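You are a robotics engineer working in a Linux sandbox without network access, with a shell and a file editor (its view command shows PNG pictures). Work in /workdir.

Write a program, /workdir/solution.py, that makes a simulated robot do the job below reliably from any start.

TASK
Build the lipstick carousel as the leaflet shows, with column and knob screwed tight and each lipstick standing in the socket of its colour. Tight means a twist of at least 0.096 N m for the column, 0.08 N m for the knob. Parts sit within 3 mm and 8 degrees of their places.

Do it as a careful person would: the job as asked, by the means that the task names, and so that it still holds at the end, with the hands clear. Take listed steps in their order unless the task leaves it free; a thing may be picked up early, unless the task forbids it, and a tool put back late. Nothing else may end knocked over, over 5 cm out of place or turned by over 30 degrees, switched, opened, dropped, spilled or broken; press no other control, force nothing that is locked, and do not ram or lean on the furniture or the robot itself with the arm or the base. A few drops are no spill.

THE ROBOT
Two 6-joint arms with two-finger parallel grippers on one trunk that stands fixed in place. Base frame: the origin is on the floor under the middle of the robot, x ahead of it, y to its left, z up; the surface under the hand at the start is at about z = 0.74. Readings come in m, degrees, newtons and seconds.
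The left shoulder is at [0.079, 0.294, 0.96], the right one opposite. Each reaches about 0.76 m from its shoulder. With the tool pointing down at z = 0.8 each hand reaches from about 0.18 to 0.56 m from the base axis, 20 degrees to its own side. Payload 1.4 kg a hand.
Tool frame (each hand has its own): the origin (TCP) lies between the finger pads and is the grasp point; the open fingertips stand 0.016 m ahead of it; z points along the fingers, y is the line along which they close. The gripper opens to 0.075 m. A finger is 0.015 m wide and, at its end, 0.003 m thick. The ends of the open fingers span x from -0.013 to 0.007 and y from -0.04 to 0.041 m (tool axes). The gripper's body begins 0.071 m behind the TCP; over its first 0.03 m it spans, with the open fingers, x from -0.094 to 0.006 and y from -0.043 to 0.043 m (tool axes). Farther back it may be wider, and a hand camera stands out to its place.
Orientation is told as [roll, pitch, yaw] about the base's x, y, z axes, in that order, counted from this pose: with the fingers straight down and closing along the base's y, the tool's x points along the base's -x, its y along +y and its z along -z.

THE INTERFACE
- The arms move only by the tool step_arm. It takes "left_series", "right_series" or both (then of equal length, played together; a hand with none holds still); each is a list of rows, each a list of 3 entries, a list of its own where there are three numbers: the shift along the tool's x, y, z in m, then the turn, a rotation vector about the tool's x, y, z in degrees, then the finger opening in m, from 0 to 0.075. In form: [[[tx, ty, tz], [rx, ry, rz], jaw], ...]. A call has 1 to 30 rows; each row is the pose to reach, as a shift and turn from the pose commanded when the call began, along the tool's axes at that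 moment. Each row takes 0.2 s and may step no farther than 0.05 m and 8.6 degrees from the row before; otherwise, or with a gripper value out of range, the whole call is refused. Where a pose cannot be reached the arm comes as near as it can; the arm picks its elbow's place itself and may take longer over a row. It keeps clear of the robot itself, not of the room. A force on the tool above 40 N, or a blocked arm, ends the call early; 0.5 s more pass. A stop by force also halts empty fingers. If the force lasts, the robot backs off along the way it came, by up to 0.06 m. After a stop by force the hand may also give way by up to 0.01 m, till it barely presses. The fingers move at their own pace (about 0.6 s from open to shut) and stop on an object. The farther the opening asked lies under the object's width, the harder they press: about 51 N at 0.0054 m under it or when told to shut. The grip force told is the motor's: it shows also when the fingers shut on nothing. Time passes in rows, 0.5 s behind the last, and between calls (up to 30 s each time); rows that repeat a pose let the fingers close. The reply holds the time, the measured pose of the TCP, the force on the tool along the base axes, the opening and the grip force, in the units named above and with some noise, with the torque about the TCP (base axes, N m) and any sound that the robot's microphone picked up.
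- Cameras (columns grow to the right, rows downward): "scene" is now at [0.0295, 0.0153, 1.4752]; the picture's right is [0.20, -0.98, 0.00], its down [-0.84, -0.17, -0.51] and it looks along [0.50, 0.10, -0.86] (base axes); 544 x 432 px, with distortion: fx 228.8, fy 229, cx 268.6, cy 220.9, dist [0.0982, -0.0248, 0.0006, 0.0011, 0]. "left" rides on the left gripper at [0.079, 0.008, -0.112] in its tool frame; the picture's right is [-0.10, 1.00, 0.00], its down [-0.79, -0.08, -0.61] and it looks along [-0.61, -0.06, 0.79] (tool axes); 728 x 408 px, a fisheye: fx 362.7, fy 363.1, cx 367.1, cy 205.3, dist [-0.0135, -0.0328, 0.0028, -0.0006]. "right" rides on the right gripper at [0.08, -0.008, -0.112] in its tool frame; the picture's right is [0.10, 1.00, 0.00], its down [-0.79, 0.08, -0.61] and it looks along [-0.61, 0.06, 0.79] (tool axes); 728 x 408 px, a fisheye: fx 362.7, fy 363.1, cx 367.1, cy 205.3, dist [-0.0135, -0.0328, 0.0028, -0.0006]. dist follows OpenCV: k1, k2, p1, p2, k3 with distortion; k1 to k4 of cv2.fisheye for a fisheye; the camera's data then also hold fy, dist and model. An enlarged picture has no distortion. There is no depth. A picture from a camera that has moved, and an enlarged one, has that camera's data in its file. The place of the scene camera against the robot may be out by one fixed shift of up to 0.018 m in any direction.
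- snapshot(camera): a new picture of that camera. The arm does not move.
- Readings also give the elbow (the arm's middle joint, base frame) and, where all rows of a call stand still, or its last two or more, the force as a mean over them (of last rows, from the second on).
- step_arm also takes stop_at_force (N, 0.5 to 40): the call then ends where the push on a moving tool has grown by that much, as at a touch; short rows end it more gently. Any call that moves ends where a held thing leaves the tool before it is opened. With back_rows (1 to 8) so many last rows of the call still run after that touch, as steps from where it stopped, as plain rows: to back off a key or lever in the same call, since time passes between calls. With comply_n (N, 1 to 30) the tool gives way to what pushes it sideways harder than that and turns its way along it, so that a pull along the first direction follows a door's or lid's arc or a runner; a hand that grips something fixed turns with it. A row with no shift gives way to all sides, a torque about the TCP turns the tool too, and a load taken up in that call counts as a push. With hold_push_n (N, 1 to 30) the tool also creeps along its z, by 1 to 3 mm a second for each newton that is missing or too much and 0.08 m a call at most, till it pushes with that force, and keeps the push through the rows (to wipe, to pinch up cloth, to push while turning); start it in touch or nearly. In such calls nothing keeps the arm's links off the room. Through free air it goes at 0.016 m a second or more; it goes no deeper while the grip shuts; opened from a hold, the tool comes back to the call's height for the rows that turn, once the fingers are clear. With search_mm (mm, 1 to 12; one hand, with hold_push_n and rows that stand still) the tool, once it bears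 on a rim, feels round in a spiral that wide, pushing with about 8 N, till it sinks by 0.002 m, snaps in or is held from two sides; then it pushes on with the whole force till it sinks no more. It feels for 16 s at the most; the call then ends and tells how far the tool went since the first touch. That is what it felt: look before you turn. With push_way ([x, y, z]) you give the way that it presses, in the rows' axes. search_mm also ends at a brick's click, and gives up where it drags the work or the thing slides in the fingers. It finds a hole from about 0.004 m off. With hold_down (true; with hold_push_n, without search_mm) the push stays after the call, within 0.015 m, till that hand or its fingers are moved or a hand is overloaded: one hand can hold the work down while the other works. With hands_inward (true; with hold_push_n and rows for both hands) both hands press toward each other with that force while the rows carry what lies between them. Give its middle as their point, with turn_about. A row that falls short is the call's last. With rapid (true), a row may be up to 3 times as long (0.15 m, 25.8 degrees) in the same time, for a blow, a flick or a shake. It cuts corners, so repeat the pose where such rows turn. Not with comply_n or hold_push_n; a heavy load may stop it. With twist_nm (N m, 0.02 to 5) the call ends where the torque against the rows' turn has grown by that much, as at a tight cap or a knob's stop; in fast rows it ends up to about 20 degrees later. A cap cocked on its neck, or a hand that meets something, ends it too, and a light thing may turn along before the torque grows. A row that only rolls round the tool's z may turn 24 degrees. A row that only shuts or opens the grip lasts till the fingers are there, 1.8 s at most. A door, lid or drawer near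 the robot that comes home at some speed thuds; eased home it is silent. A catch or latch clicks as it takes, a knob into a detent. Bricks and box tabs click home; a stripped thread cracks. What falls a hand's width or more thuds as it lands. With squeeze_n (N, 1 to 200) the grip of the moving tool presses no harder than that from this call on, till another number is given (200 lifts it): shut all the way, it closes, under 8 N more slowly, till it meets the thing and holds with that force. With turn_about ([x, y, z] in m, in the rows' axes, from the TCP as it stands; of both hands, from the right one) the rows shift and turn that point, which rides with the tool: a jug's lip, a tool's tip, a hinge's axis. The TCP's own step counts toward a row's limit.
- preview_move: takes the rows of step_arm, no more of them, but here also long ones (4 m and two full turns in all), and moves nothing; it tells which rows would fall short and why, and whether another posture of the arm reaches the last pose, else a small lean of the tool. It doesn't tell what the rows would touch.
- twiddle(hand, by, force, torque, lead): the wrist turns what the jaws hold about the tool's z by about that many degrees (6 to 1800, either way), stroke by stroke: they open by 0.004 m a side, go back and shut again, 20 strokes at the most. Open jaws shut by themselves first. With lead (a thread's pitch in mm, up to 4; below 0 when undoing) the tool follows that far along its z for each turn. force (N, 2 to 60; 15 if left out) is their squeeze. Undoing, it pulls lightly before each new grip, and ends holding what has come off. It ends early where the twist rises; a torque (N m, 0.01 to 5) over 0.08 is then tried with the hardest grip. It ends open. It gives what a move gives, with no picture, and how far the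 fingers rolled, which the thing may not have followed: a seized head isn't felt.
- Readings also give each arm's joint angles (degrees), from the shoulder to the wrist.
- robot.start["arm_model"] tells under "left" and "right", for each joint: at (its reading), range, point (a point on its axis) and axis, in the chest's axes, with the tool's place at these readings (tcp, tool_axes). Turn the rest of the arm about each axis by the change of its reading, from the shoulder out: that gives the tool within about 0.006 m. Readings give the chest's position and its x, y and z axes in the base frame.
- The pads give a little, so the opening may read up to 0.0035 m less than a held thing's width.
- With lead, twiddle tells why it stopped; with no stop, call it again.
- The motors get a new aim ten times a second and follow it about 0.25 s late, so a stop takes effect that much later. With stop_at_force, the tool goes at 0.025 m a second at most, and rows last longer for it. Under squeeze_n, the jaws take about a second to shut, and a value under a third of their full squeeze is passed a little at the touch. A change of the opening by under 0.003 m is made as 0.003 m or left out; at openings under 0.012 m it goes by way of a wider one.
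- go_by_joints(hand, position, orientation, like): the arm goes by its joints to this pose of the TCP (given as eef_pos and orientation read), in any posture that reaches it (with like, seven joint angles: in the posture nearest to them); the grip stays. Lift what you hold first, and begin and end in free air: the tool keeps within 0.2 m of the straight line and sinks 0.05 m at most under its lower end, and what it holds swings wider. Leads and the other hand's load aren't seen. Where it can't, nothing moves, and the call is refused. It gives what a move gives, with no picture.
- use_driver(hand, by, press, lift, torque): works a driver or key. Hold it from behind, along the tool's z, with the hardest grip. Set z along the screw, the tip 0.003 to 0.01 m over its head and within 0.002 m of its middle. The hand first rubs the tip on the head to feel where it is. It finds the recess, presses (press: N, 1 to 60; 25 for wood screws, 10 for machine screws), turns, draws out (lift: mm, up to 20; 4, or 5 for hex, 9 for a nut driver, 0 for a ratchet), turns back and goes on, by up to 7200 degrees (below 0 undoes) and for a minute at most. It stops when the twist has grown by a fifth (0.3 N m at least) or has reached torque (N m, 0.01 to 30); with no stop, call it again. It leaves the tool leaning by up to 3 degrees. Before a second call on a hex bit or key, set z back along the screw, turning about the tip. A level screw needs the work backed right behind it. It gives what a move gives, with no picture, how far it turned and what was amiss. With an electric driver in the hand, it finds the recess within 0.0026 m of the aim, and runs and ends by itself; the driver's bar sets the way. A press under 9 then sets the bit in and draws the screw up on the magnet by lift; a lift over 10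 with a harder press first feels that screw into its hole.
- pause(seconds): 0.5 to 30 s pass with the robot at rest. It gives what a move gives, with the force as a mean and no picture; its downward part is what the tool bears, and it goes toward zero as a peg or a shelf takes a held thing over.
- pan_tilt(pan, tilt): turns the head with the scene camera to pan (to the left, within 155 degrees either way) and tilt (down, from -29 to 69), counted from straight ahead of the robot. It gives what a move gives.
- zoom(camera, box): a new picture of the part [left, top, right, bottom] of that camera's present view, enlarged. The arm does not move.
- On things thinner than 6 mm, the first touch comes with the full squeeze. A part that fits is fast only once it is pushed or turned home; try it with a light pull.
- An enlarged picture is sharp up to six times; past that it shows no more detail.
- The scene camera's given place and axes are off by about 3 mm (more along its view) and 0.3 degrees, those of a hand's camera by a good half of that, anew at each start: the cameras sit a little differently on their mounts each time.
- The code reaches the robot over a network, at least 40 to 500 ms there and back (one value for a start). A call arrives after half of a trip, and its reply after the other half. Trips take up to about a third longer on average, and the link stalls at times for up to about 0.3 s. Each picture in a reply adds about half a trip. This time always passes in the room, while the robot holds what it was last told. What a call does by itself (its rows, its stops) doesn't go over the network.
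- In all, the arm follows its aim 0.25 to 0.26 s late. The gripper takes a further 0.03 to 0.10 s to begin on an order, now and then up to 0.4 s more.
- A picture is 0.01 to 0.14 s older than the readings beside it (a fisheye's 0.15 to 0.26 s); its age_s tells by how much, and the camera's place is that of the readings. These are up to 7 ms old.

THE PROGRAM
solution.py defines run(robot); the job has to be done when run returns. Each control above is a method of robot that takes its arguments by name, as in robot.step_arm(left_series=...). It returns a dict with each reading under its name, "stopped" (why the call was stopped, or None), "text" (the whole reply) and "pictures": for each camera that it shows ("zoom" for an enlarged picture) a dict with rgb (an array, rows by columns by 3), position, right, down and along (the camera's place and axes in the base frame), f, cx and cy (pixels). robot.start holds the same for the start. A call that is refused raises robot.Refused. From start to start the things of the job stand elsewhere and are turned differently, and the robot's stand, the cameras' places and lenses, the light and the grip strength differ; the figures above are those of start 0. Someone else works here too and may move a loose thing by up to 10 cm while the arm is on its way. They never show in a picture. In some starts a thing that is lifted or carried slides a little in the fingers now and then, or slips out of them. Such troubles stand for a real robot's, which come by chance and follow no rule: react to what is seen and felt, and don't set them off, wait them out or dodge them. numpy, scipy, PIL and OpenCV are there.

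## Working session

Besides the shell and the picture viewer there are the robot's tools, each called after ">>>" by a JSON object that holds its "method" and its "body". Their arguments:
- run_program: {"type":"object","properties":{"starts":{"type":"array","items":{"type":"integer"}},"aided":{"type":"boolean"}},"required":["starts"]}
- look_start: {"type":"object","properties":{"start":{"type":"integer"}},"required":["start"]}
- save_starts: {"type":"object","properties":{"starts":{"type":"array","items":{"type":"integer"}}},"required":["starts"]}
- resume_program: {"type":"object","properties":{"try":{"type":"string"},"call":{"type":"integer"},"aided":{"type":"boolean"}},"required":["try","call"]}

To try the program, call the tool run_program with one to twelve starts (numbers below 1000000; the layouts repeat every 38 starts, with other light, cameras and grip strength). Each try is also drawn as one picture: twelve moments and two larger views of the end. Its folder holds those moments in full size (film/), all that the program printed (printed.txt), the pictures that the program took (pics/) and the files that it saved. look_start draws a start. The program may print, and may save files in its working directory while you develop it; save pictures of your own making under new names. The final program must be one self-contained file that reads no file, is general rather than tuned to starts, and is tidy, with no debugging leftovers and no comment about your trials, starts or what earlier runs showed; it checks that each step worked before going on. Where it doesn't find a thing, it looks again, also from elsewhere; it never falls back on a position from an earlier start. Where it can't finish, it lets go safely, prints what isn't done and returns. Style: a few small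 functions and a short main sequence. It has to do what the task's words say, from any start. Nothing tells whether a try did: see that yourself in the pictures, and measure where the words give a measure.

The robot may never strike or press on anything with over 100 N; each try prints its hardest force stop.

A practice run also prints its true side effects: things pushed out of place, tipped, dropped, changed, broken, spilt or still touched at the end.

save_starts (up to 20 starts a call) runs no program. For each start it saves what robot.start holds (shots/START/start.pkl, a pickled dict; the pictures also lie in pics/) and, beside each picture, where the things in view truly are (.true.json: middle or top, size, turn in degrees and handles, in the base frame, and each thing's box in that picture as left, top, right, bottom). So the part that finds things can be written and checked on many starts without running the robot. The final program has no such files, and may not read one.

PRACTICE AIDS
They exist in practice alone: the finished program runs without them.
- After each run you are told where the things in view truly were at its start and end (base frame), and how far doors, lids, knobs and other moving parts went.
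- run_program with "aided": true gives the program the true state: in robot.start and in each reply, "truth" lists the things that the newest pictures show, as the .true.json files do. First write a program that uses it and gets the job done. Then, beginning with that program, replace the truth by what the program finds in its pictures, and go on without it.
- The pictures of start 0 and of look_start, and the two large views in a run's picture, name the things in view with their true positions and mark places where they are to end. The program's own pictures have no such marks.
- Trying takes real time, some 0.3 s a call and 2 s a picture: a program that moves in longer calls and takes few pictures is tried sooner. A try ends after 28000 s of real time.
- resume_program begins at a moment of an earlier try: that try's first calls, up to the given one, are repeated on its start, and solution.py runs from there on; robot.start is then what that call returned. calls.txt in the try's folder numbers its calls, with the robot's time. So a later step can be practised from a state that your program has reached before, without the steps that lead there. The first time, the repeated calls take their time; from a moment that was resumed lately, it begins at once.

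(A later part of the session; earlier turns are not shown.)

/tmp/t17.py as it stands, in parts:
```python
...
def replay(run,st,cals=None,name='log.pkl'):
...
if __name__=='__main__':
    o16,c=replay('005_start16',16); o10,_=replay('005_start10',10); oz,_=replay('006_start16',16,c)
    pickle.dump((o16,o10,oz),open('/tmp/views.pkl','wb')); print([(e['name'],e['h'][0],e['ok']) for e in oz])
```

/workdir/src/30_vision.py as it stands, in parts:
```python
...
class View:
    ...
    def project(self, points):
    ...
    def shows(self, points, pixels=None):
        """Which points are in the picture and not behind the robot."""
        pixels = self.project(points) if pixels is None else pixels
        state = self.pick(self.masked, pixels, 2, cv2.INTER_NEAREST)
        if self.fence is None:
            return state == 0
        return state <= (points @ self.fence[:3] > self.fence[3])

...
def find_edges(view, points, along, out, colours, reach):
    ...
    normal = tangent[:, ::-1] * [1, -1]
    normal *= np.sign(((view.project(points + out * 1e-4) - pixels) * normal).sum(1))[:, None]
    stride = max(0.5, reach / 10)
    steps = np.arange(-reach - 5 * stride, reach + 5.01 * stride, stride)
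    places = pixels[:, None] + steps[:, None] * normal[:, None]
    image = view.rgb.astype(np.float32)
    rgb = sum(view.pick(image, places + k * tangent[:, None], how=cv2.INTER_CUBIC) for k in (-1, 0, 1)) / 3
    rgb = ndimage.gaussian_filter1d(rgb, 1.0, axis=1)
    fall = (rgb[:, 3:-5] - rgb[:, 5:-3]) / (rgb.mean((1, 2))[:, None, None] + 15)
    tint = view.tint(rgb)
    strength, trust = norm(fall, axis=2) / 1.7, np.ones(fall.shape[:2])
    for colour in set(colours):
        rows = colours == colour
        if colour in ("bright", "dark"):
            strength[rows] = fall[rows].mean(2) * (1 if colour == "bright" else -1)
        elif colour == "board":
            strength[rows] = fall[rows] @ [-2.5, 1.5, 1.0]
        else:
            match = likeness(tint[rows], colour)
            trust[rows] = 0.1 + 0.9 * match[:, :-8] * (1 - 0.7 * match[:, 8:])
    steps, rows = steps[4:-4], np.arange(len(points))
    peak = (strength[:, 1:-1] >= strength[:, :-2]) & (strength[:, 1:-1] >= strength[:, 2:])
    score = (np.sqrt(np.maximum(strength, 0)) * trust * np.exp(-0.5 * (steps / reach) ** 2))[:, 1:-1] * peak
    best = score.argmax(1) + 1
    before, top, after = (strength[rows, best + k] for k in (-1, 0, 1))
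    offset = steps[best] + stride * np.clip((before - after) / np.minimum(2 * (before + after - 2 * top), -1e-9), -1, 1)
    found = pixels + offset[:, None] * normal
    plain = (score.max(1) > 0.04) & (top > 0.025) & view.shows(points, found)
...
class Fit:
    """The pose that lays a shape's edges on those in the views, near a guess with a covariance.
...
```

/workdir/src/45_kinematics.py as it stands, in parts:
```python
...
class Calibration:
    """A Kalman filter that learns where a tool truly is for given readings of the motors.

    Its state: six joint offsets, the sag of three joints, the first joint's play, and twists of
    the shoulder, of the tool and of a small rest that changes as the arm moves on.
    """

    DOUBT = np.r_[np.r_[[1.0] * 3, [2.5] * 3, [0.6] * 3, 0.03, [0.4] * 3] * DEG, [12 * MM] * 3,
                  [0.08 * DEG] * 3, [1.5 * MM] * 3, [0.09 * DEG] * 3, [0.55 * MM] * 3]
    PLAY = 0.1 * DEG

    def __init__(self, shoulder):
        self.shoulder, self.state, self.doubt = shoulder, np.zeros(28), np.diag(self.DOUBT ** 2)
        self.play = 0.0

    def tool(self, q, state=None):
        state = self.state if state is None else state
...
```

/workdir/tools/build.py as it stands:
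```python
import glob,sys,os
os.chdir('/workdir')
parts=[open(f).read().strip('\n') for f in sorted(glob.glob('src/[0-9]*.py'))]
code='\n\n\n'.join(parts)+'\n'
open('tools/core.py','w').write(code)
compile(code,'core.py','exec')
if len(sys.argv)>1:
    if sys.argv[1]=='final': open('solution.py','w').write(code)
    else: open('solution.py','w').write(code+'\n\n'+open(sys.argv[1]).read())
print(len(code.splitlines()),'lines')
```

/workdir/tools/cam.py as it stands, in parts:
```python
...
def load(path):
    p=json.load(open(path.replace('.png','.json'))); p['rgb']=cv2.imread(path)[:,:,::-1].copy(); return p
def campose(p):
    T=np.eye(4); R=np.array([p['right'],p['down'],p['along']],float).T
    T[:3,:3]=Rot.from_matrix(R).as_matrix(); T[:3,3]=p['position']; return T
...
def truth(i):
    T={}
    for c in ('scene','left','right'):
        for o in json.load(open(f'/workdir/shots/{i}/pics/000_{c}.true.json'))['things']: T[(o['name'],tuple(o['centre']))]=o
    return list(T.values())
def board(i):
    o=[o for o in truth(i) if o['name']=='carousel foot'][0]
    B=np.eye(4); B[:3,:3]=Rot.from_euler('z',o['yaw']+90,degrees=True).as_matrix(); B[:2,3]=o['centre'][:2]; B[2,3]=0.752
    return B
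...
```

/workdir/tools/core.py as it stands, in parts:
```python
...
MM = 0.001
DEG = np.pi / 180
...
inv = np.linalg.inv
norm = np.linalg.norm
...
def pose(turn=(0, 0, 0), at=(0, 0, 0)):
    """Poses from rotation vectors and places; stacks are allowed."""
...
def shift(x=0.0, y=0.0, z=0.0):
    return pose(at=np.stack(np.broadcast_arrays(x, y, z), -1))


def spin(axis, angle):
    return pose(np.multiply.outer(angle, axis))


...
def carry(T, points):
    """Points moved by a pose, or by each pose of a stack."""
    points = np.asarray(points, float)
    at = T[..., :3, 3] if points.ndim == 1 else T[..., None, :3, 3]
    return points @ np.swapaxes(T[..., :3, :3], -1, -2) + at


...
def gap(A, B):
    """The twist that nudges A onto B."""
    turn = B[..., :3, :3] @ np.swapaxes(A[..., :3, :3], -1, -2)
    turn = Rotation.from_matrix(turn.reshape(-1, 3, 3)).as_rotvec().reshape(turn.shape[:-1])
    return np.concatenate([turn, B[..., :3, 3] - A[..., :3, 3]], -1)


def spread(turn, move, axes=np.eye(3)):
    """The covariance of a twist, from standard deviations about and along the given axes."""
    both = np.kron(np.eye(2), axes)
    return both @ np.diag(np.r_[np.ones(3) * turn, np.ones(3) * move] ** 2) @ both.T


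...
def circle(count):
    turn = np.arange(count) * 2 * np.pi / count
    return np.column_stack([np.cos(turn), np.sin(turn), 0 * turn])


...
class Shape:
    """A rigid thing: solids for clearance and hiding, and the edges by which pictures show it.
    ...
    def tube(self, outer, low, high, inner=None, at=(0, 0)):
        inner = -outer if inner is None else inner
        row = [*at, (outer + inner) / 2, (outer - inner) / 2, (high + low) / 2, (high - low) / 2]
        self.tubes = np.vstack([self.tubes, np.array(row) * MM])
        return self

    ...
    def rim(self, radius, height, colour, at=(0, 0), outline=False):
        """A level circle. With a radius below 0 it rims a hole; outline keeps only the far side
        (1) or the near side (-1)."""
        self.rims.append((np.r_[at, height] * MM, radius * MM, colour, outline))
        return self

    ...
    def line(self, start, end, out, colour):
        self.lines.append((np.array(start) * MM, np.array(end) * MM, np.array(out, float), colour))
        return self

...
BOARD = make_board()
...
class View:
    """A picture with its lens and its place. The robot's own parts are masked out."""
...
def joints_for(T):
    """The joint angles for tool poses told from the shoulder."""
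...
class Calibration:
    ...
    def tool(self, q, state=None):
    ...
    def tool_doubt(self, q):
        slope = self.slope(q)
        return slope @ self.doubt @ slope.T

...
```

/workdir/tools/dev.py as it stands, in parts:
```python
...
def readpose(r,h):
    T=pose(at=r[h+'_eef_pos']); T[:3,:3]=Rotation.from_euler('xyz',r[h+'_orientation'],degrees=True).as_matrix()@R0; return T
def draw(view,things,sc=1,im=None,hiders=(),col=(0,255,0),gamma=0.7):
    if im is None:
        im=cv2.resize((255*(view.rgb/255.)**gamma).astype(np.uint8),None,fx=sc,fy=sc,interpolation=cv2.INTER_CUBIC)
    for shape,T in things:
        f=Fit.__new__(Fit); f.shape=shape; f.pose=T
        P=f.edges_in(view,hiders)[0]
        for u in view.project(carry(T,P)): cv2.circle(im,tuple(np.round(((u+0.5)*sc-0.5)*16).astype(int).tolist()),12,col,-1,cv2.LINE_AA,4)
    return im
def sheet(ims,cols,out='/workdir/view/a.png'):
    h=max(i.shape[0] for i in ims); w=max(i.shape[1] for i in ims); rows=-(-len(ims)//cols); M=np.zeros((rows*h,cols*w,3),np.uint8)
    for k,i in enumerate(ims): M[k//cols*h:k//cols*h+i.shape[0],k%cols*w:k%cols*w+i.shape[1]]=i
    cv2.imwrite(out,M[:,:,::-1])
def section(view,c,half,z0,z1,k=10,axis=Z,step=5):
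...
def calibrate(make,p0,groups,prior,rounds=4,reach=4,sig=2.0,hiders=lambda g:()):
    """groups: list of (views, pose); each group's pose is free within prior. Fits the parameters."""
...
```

```bash
cd /workdir; export PYTHONPATH=$PYTHONPATH:/workdir/tools; sed -i 's/\[0.08 \* DEG\] \* 3, \[1.5 \* MM\] \* 3,/[0.08 * DEG] * 3, 1 * MM, 1 * MM, 3 * MM,/' src/45_kinematics.py; python3 tools/build.py; cat > /tmp/t21.py <<'E'
from dev import *
o16,o10,oz=pickle.load(open('/tmp/views.pkl','rb'))
ims=[]
z=View(oz[0]['zoom'],oz[0]['view'].place); ims.append(draw(z,[]))
ims.append(draw(oz[1]['view'],[],2)[:728,300:1200])
ims.append(section(oz[2]['view'],(37,342,0),85,-45,60,k=6,step=10))
ims.append(section(View(oz[11]['zoom'],oz[11]['view'].place),(36,-278,0),62,-40,60,k=7,step=10))
sheet(ims,2)
E
python3 /tmp/t21.py
```

```text
622 lines
```

View /workdir/view/a.png

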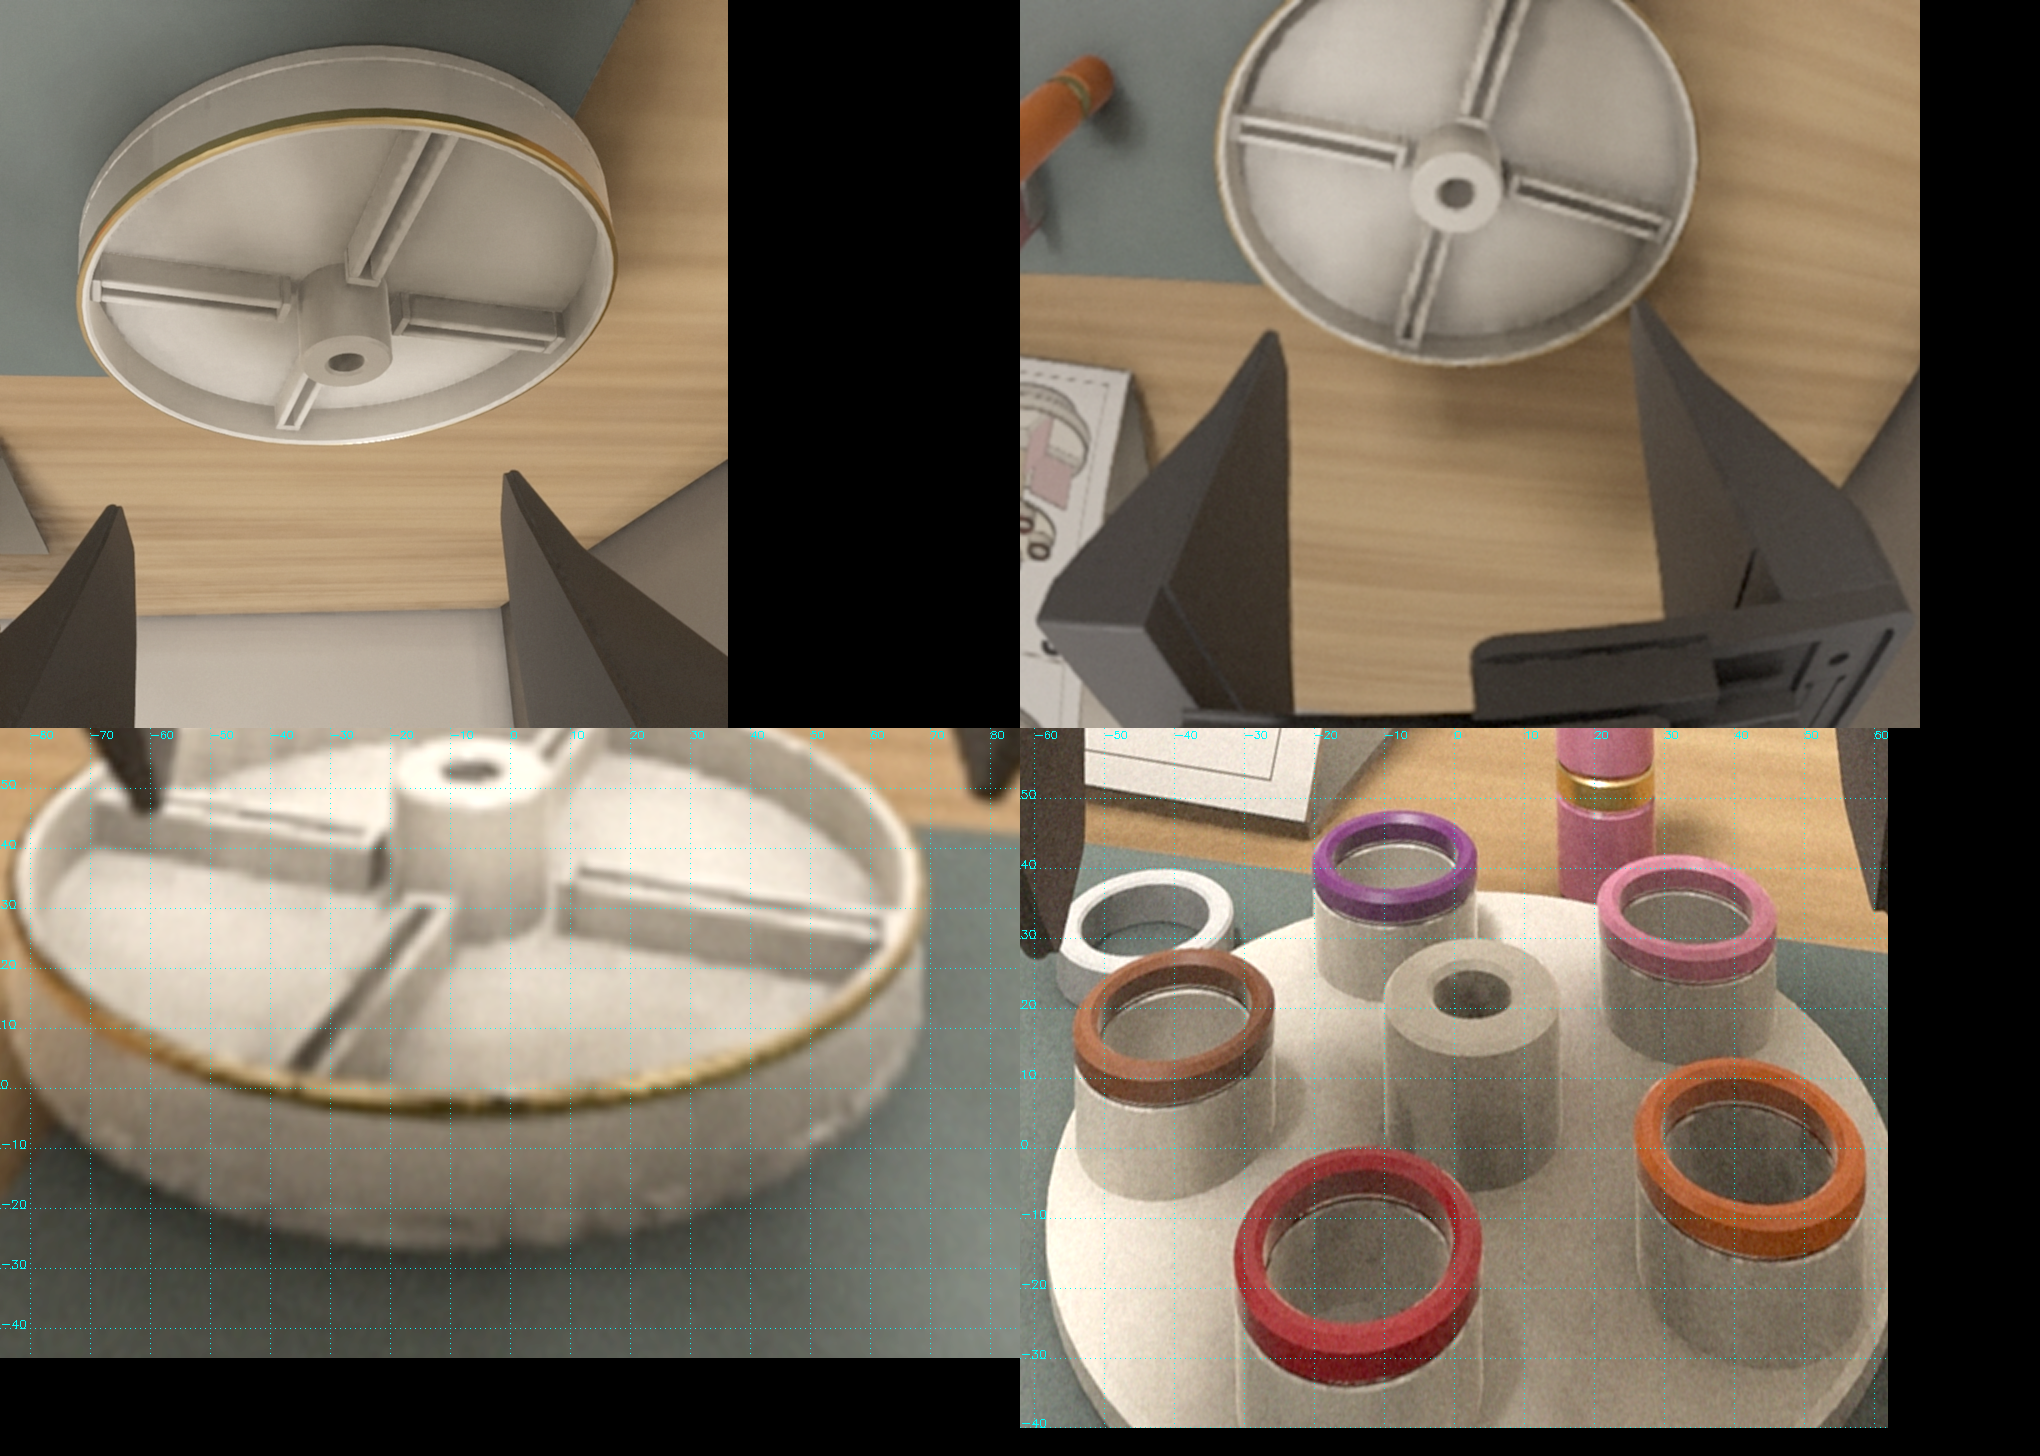

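```bash
cd /workdir; export PYTHONPATH=$PYTHONPATH:/workdir/tools; cat > /tmp/t22.py <<'E'
import sys; sys.path.insert(0,'/tmp')
from t17 import *
o16,c=replay('005_start16',16)
L=pickle.load(open('/workdir/runs/006_start16/log.pkl','rb')); Bi=inv(cam.board(16)); k=c['left']; print(k.state[:10]/DEG,k.state[10:].reshape(3,6)/U)
for e in L['log'][:6]:
    rd=inv(SHOULDERS['left'])@readpose(e['r'],'left'); q=joints_for(rd); print(e['name'],q/DEG,e['r']['left_joint angles'],gap(Bi@readpose(e['r'],'left'),k.tool(q))/U,np.sqrt(np.diag(k.tool_doubt(q)))/U)
E
python3 /tmp/t22.py
```

```text
005_start16 left oooooooooooooooooooooooooo-ooooooo 
  med [0.04 0.02 0.04 0.26 0.37 0.2 ] 90 [0.09 0.1  0.15 0.93 0.82 0.54] first [3.89 2.66 1.31 1.1  0.44] tool [-0.03 -0.03  0.    0.74 -0.05 -3.59]
005_start16 right oooooooooooooooooooooooooooooooooo 
  med [0.04 0.04 0.04 0.39 0.34 0.33] 90 [0.13 0.1  0.15 1.16 1.28 0.67] first [15.26  1.23  2.81  2.54  1.73] tool [-0.    0.01 -0.    0.89  0.34 -2.5 ]
[ 0.49 -0.07 -0.89 -2.5  -2.5  -1.49  0.3   0.01  0.19 -0.02] [[  0.12  -0.04   0.08 -13.85   3.54  -2.49]
 [ -0.03  -0.03   0.     0.74  -0.05  -3.59]
 [ -0.03  -0.12   0.1    0.94   0.38   0.57]]
lower [ 23.17  18.63  26.83 -80.    -6.05  -8.28] [-23.2, 18.6, 0.0, 116.9, 9.9, 83.9, -8.3] [ 0.34 -3.56 -1.91 -2.08  8.04  8.67] [0.11 0.12 0.06 0.55 0.49 0.55]
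lowerhub [ 20.59  67.13 -62.45  -4.35  -0.16  -7.69] [-20.6, 67.5, 0.0, 26.8, 86.0, 89.9, -7.7] [-1.08 -3.94 -0.8  -1.13  8.03  0.75] [0.09 0.09 0.04 0.57 0.43 0.52]
lowerhub [ 25.34  11.26  37.78 -83.31  -7.07 -10.09] [-25.3, 11.2, 0.0, 127.8, 6.7, 83.0, -10.0] [ 0.48 -3.62 -1.9  -1.77  8.24  9.03] [0.11 0.12 0.06 0.55 0.5  0.54]
rack [ -4.03  70.1  -66.75  -1.84   0.04   2.13] [4.1, 69.9, 0.0, 23.7, 87.9, 90.1, 2.1] [-2.57 -3.1  -0.75 -0.8   2.68  0.33] [0.07 0.09 0.04 0.49 0.39 0.42]
rack [ -4.85  15.76  30.79 -82.33   1.41   2.23] [4.9, 15.7, 0.0, 120.9, 7.6, 91.4, 2.2] [-1.2  -3.09 -1.94 -1.71  1.82  8.11] [0.08 0.12 0.06 0.49 0.35 0.47]
ring [ -2.63  27.52   7.62 -35.24   0.     1.83] [2.6, 27.5, 0.0, 97.7, 54.7, 90.0, 1.8] [-2.46 -3.3  -0.82  1.5   1.39  2.07] [0.07 0.07 0.04 0.29 0.33 0.3 ]
```

```bash
cd /workdir; export PYTHONPATH=$PYTHONPATH:/workdir/tools; python3 /tmp/t17.py >/dev/null; cat > /tmp/t23.py <<'E'
from dev import *
o16,o10,oz=pickle.load(open('/tmp/views.pkl','rb'))
t=Shape().rim(78,21,'bright').rim(14,30,'bright').tube(1,0,1)
sheet([draw(oz[k]['view'],[(BOARD,np.eye(4)),(t,shift(.037,.342,0))]) for k in range(6)],2)
L=pickle.load(open('/workdir/runs/006_start16/log.pkl','rb'))
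for k in range(6): print(oz[k]['r']['clock'],oz[k]['r']['stopped'],gap(readpose(oz[k]['r'],'left')@inv(readpose(L['start'],'left'))@cam.campose(L['start']['pictures']['left']),cam.campose(oz[k]['pic']))*1000, oz[k]['pic'].get('age_s'))
E
python3 /tmp/t23.py; tail -20 runs/006_start16/printed.txt | cut -c1-200
```

```text
4.7 None [ 0.46 -0.15 -1.62 -0.56  0.06  0.4 ] 0.172
8.3 None [ 4.53 -8.06  0.61  1.2   0.49 -1.19] 0.151
11.8 None [ 2.13 -1.64  0.69  0.29  0.23  1.05] 0.166
15.6 None [ 0.37 -4.75 -0.71 -0.31  0.2   1.63] 0.169
19.1 None [ 1.39 11.24 -0.52 -2.23  0.18  0.7 ] 0.18
22.5 None [-0.16  0.16 -0.1  -0.45  0.33  0.03] 0.181
skip lower 0 0.0554622824671472 [0.51910349 0.47427536 0.86      ]
skip upper 0 0.058964968383752155 [ 0.51354684 -0.13033881  0.86      ]
skip rings 0 0.04782366173872273 [0.49067636 0.00374608 0.86      ]
skip column 0 0.05912818441413688 [0.40792666 0.03602955 0.86      ]
skip knob -35 1.925423310172936e-07 [ 0.21086169 -0.08411163  0.855     ]
```

View /workdir/view/a.png

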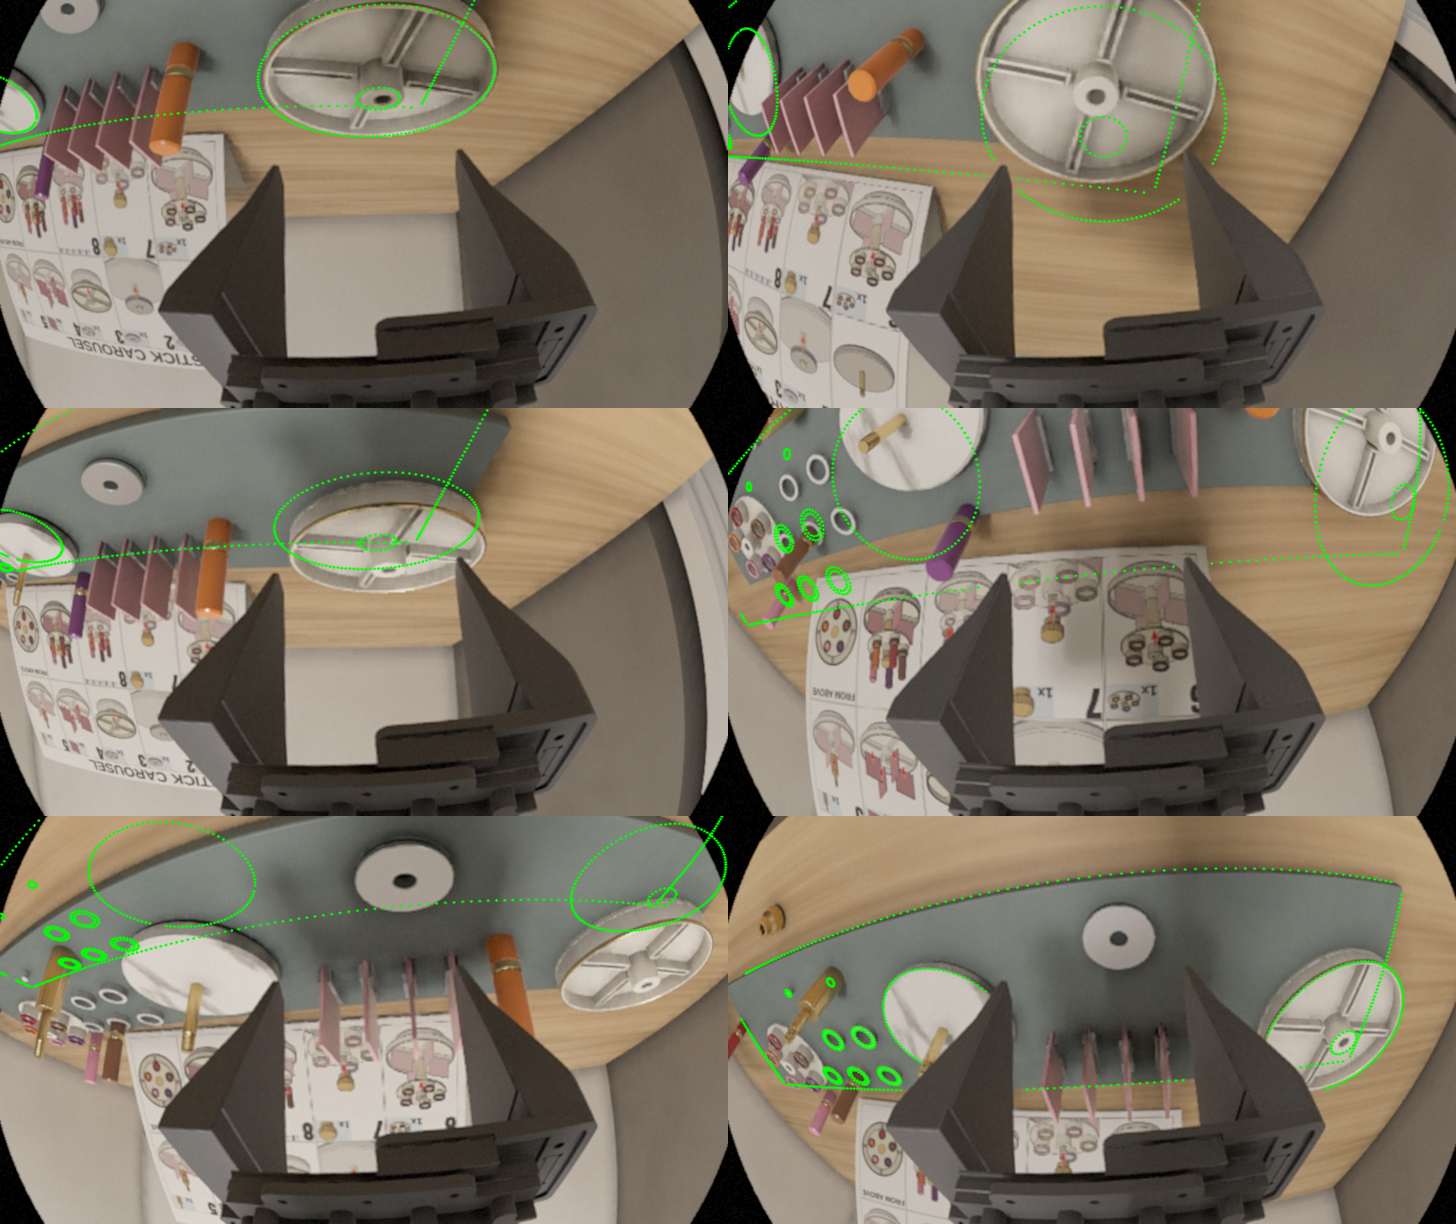

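```bash
cd /workdir; export PYTHONPATH=$PYTHONPATH:/workdir/tools
python3 - <<'E'
p='src/30_vision.py'; s=open(p).read()
s=s.replace('''        elif colour == "board":''','''        elif colour == "vivid":
            strength[rows] = (np.ptp(rgb[rows, 3:-5], axis=2) - np.ptp(rgb[rows, 5:-3], axis=2)) / level[rows, 0]
        elif colour == "board":''').replace('''        else:
            match = likeness''','''        elif colour != "any":
            match = likeness''').replace('''    fall = (rgb[:, 3:-5] - rgb[:, 5:-3]) / (rgb.mean((1, 2))[:, None, None] + 15)
''','''    level = rgb.mean((1, 2))[:, None, None] + 15
    fall = (rgb[:, 3:-5] - rgb[:, 5:-3]) / level
''')
open(p,'w').write(s)
E
python3 tools/build.py; cat > /tmp/t24.py <<'E'
from dev import *
o16,o10,oz=pickle.load(open('/tmp/views.pkl','rb'))
def tp(st,name):
    o=[o for o in cam.truth(st) if o['name']==name][0]; return pose(Z*(o['yaw']+90-90)*DEG,carry(inv(cam.board(st)),o['centre'])*[1,1,0])
def lower(r1,z1,r2,r3,z3,hr,hz,br,bz,sw,sz,ow):
    s=Shape().tube(77,0,4).tube(76,0,z1-0.5,r2+.5).tube(13.5,0,29.5,6).rim(r1,z1,'bright').rim(-r2,z1,'bright',outline=0).rim(r3,z3,'bright',outline=-1).rim(hr,hz,'bright').rim(-br,bz,'bright')
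    for way in circle(4):
        side=np.cross(Z,way)
        for g in (-1,1):
            s.line(22*way+g*sw*side+sz*Z,66*way+g*sw*side+sz*Z,-g*side,'bright').line(22*way+g*ow*side+sz*Z,66*way+g*ow*side+sz*Z,g*side,'bright')
    return s
def upper(r1,z1,z0,hr,hz,br,bz,R,so,sz,sb,si):
    s=Shape().tube(57.5,0,z1-.5).tube(12,0,23.5,6).rim(r1,z1,'bright',outline=1).rim(r1,z0,'bright',outline=-1).rim(hr,hz,'any').rim(-br,bz,'bright')
    for at in R*circle(5)[:,:2]:
        s.tube(so-.4,0,sz-.4,si+.4,at).rim(so,sz,'vivid',at,1).rim(so,sb,'vivid',at,-1).rim(-si,sz,'vivid',at,1).rim(-si,sb,'vivid',at,-1)
    return s
def ring(r,z,z0,h,hz): return Shape().tube(23.5,0,7.5,6.5).rim(r,z,'bright').rim(-h,hz,'bright')
near=lambda o,T,d:[e['view'] for e in o if e['ok'] and norm(e['view'].place[:3,3]-T[:3,3])<d and e['view'].shows(T[None,:3,3])[0]]
pr=spread([.1*DEG,.1*DEG,2*DEG],[1*MM,1*MM,.1*MM]); ims=[]
for name,mk,p0 in (('lower tier',lower,dict(r1=76.5,z1=22,r2=74.5,r3=77.5,z3=1,hr=14,hz=30,br=5.7,bz=29,sw=2.4,sz=15,ow=5)),('upper tier',upper,dict(r1=58,z1=3.5,z0=1,hr=12.5,hz=24,br=5.6,bz=23,R=40,so=13.5,sz=19,sb=16,si=10.8)),('bearing ring',ring,dict(r=23.7,z=8,z0=0,h=6,hz=7.5))):
    G=[]
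    for o,st in ((o16,16),(o10,10)):
        T=tp(st,name); vs=near(o,T,0.33)
        T=max((T@spin(Z,a*DEG) for a in (0,90,180,270)),key=lambda T:Fit(mk(**p0),T,pr,vs[:5],reach=3*MM).count); G.append((vs,T)); print(name,len(vs),gap(tp(st,name),T)[2]/DEG)
    sh,Ps=calibrate(mk,p0,G,pr,5,reach=2.5); print([gap(g[1],P)/np.r_[[DEG]*3,[MM]*3] for g,P in zip(G,Ps)])
    for g,P in zip(G,Ps):
        v=min(g[0],key=lambda v:norm(v.project(P[:3,3])-[364,100])); u=(v.project(P[:3,3])*3).astype(int); im=np.pad(draw(v,[(sh,P)],3),((300,300),(300,300),(0,0))); ims.append(im[u[1]+50:u[1]+600,u[0]:u[0]+600])
sheet(ims[:4],2)
E
export OMP_NUM_THREADS=1; time python3 /tmp/t24.py
```

```text
625 linesTraceback (most recent call last):
  File "/tmp/t24.py", line 24, in <module>
    T=max((T@spin(Z,a*DEG) for a in (0,90,180,270)),key=lambda T:Fit(mk(**p0),T,pr,vs[:5],reach=3*MM).count); G.append((vs,T)); print(name,len(vs),gap(tp(st,name),T)[2]/DEG)
  File "/tmp/t24.py", line 24, in <lambda>
    T=max((T@spin(Z,a*DEG) for a in (0,90,180,270)),key=lambda T:Fit(mk(**p0),T,pr,vs[:5],reach=3*MM).count); G.append((vs,T)); print(name,len(vs),gap(tp(st,name),T)[2]/DEG)
                                                                 ~~~^^^^^^^^^^^^^^^^^^^^^^^^^^^^^^^^^
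  File "/workdir/tools/core.py", line 400, in __init__
    self.info, pull, self.count = map(sum, zip(*(self.weigh(*match) for match in matches)))
    ^^^^^^^^^^^^^^^^^^^^^^^^^^^
ValueError: not enough values to unpack (expected 3, got 0)

real	0m0.514s
user	0m0.361s
sys	0m0.138s
```

View /workdir/view/a.png

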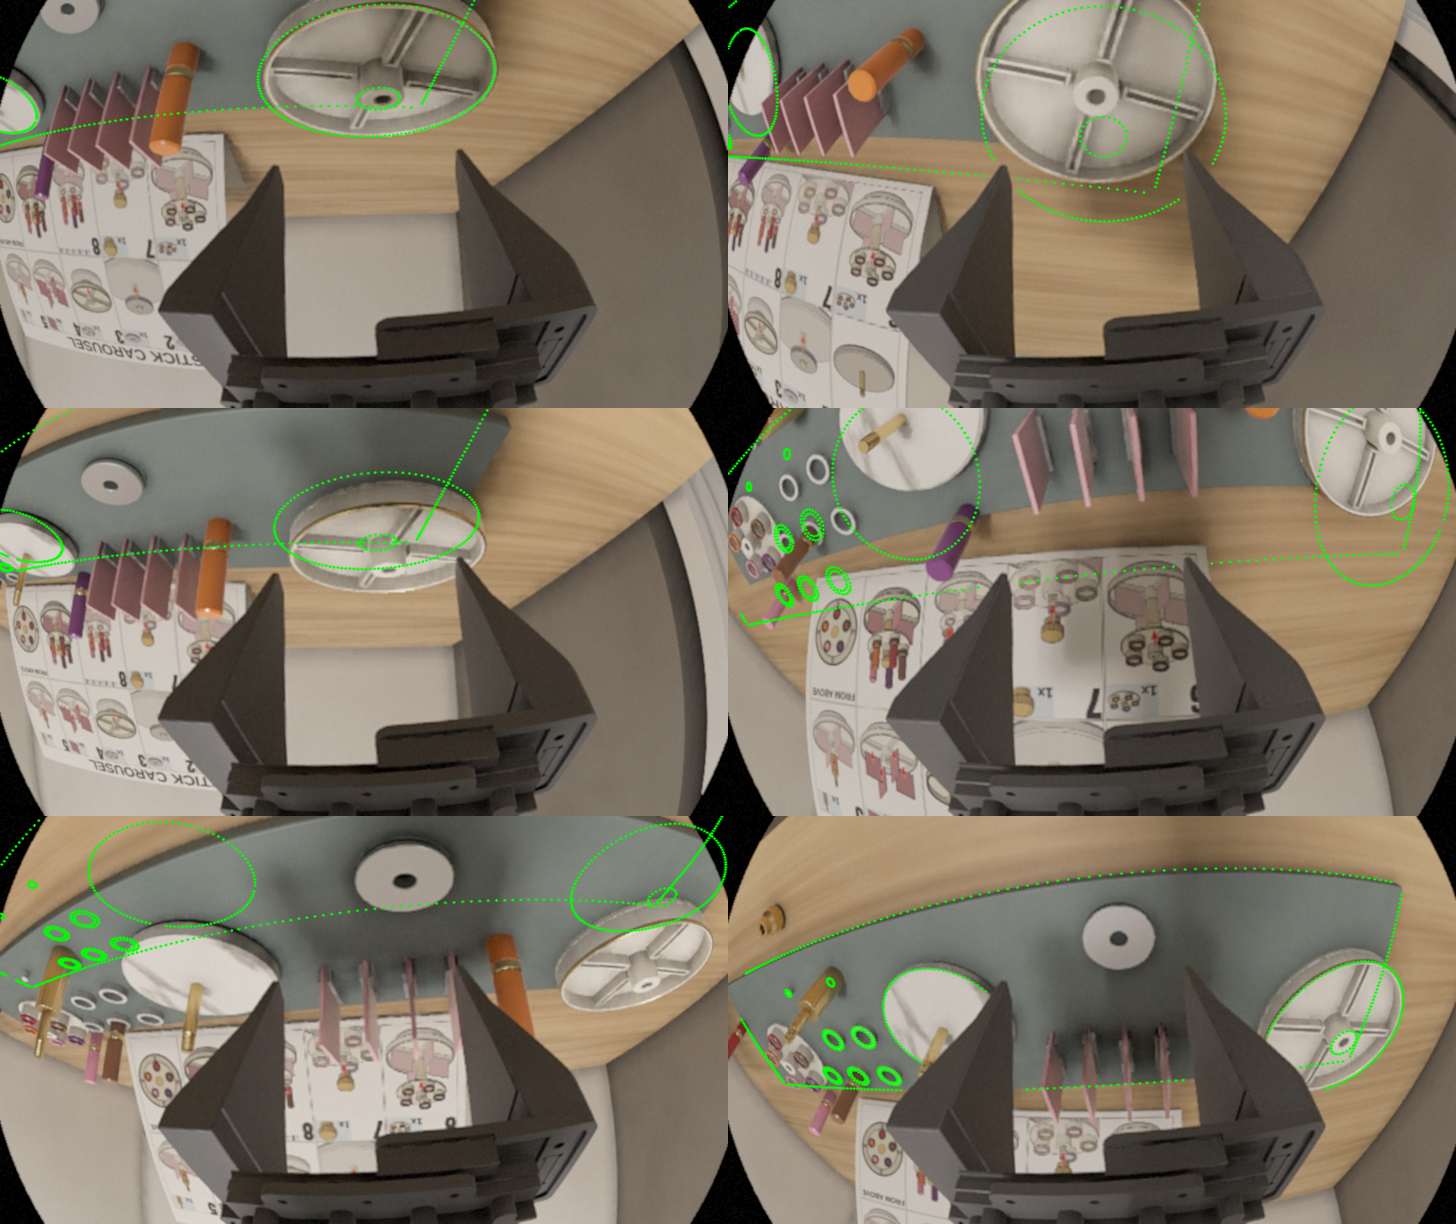

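```bash
cd /workdir; export PYTHONPATH=$PYTHONPATH:/workdir/tools; sed -i 's/near(o,T,0.33)/near(o,T,0.46)/' /tmp/t24.py; export OMP_NUM_THREADS=1; time python3 /tmp/t24.py
```

```text
lower tier 14 0.0
lower tier 18 0.0
median miss mm 0.261 share [0.81 0.83 0.84] {'r1': (77.19, 0.04), 'z1': (19.9, 0.09), 'r2': (74.17, 0.04), 'r3': (78.25, 0.08), 'z3': (2.46, 0.16), 'hr': (13.88, 0.06), 'hz': (29.2, 0.12), 'br': (5.21, 0.07), 'bz': (29.37, 0.13), 'sw': (1.82, 0.03), 'sz': (14.85, 0.09), 'ow': (4.97, 0.03)}
[array([ 0.01, -0.01,  0.3 ,  0.35,  0.01, -0.09]), array([-0.02,  0.  , -0.3 ,  0.02, -0.14,  0.08])]
upper tier 28 -90.00000000000001
upper tier 27 -90.00000000000001
median miss mm 0.281 share [0.81 0.82 0.83] {'r1': (58.0, 0.05), 'z1': (4.67, 0.13), 'z0': (4.15, 0.12), 'hr': (12.38, 0.04), 'hz': (23.56, 0.1), 'br': (5.36, 0.05), 'bz': (23.55, 0.11), 'R': (42.02, 0.03), 'so': (13.78, 0.03), 'sz': (21.51, 0.1), 'sb': (20.05, 0.1), 'si': (9.84, 0.04)}
[array([ 0.01,  0.03,  0.04, -0.1 ,  0.07,  0.09]), array([-0.03, -0.2 , -0.47,  0.07,  0.13, -0.03])]
bearing ring 41 180.0
bearing ring 34 89.99999999999999
median miss mm 0.222 share [0.92 0.94 0.97] {'r': (23.88, 0.02), 'z': (7.21, 0.09), 'z0': (0.0, 2.0), 'h': (5.57, 0.04), 'hz': (7.5, 0.11)}
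[array([ 0.26, -0.12, -0.01,  0.24,  0.11, -0.03]), array([ 0.17, -0.05, -1.98,  0.1 , -0.04,  0.04])]
real	0m24.391s
user	0m24.069s
sys	0m0.234s
```

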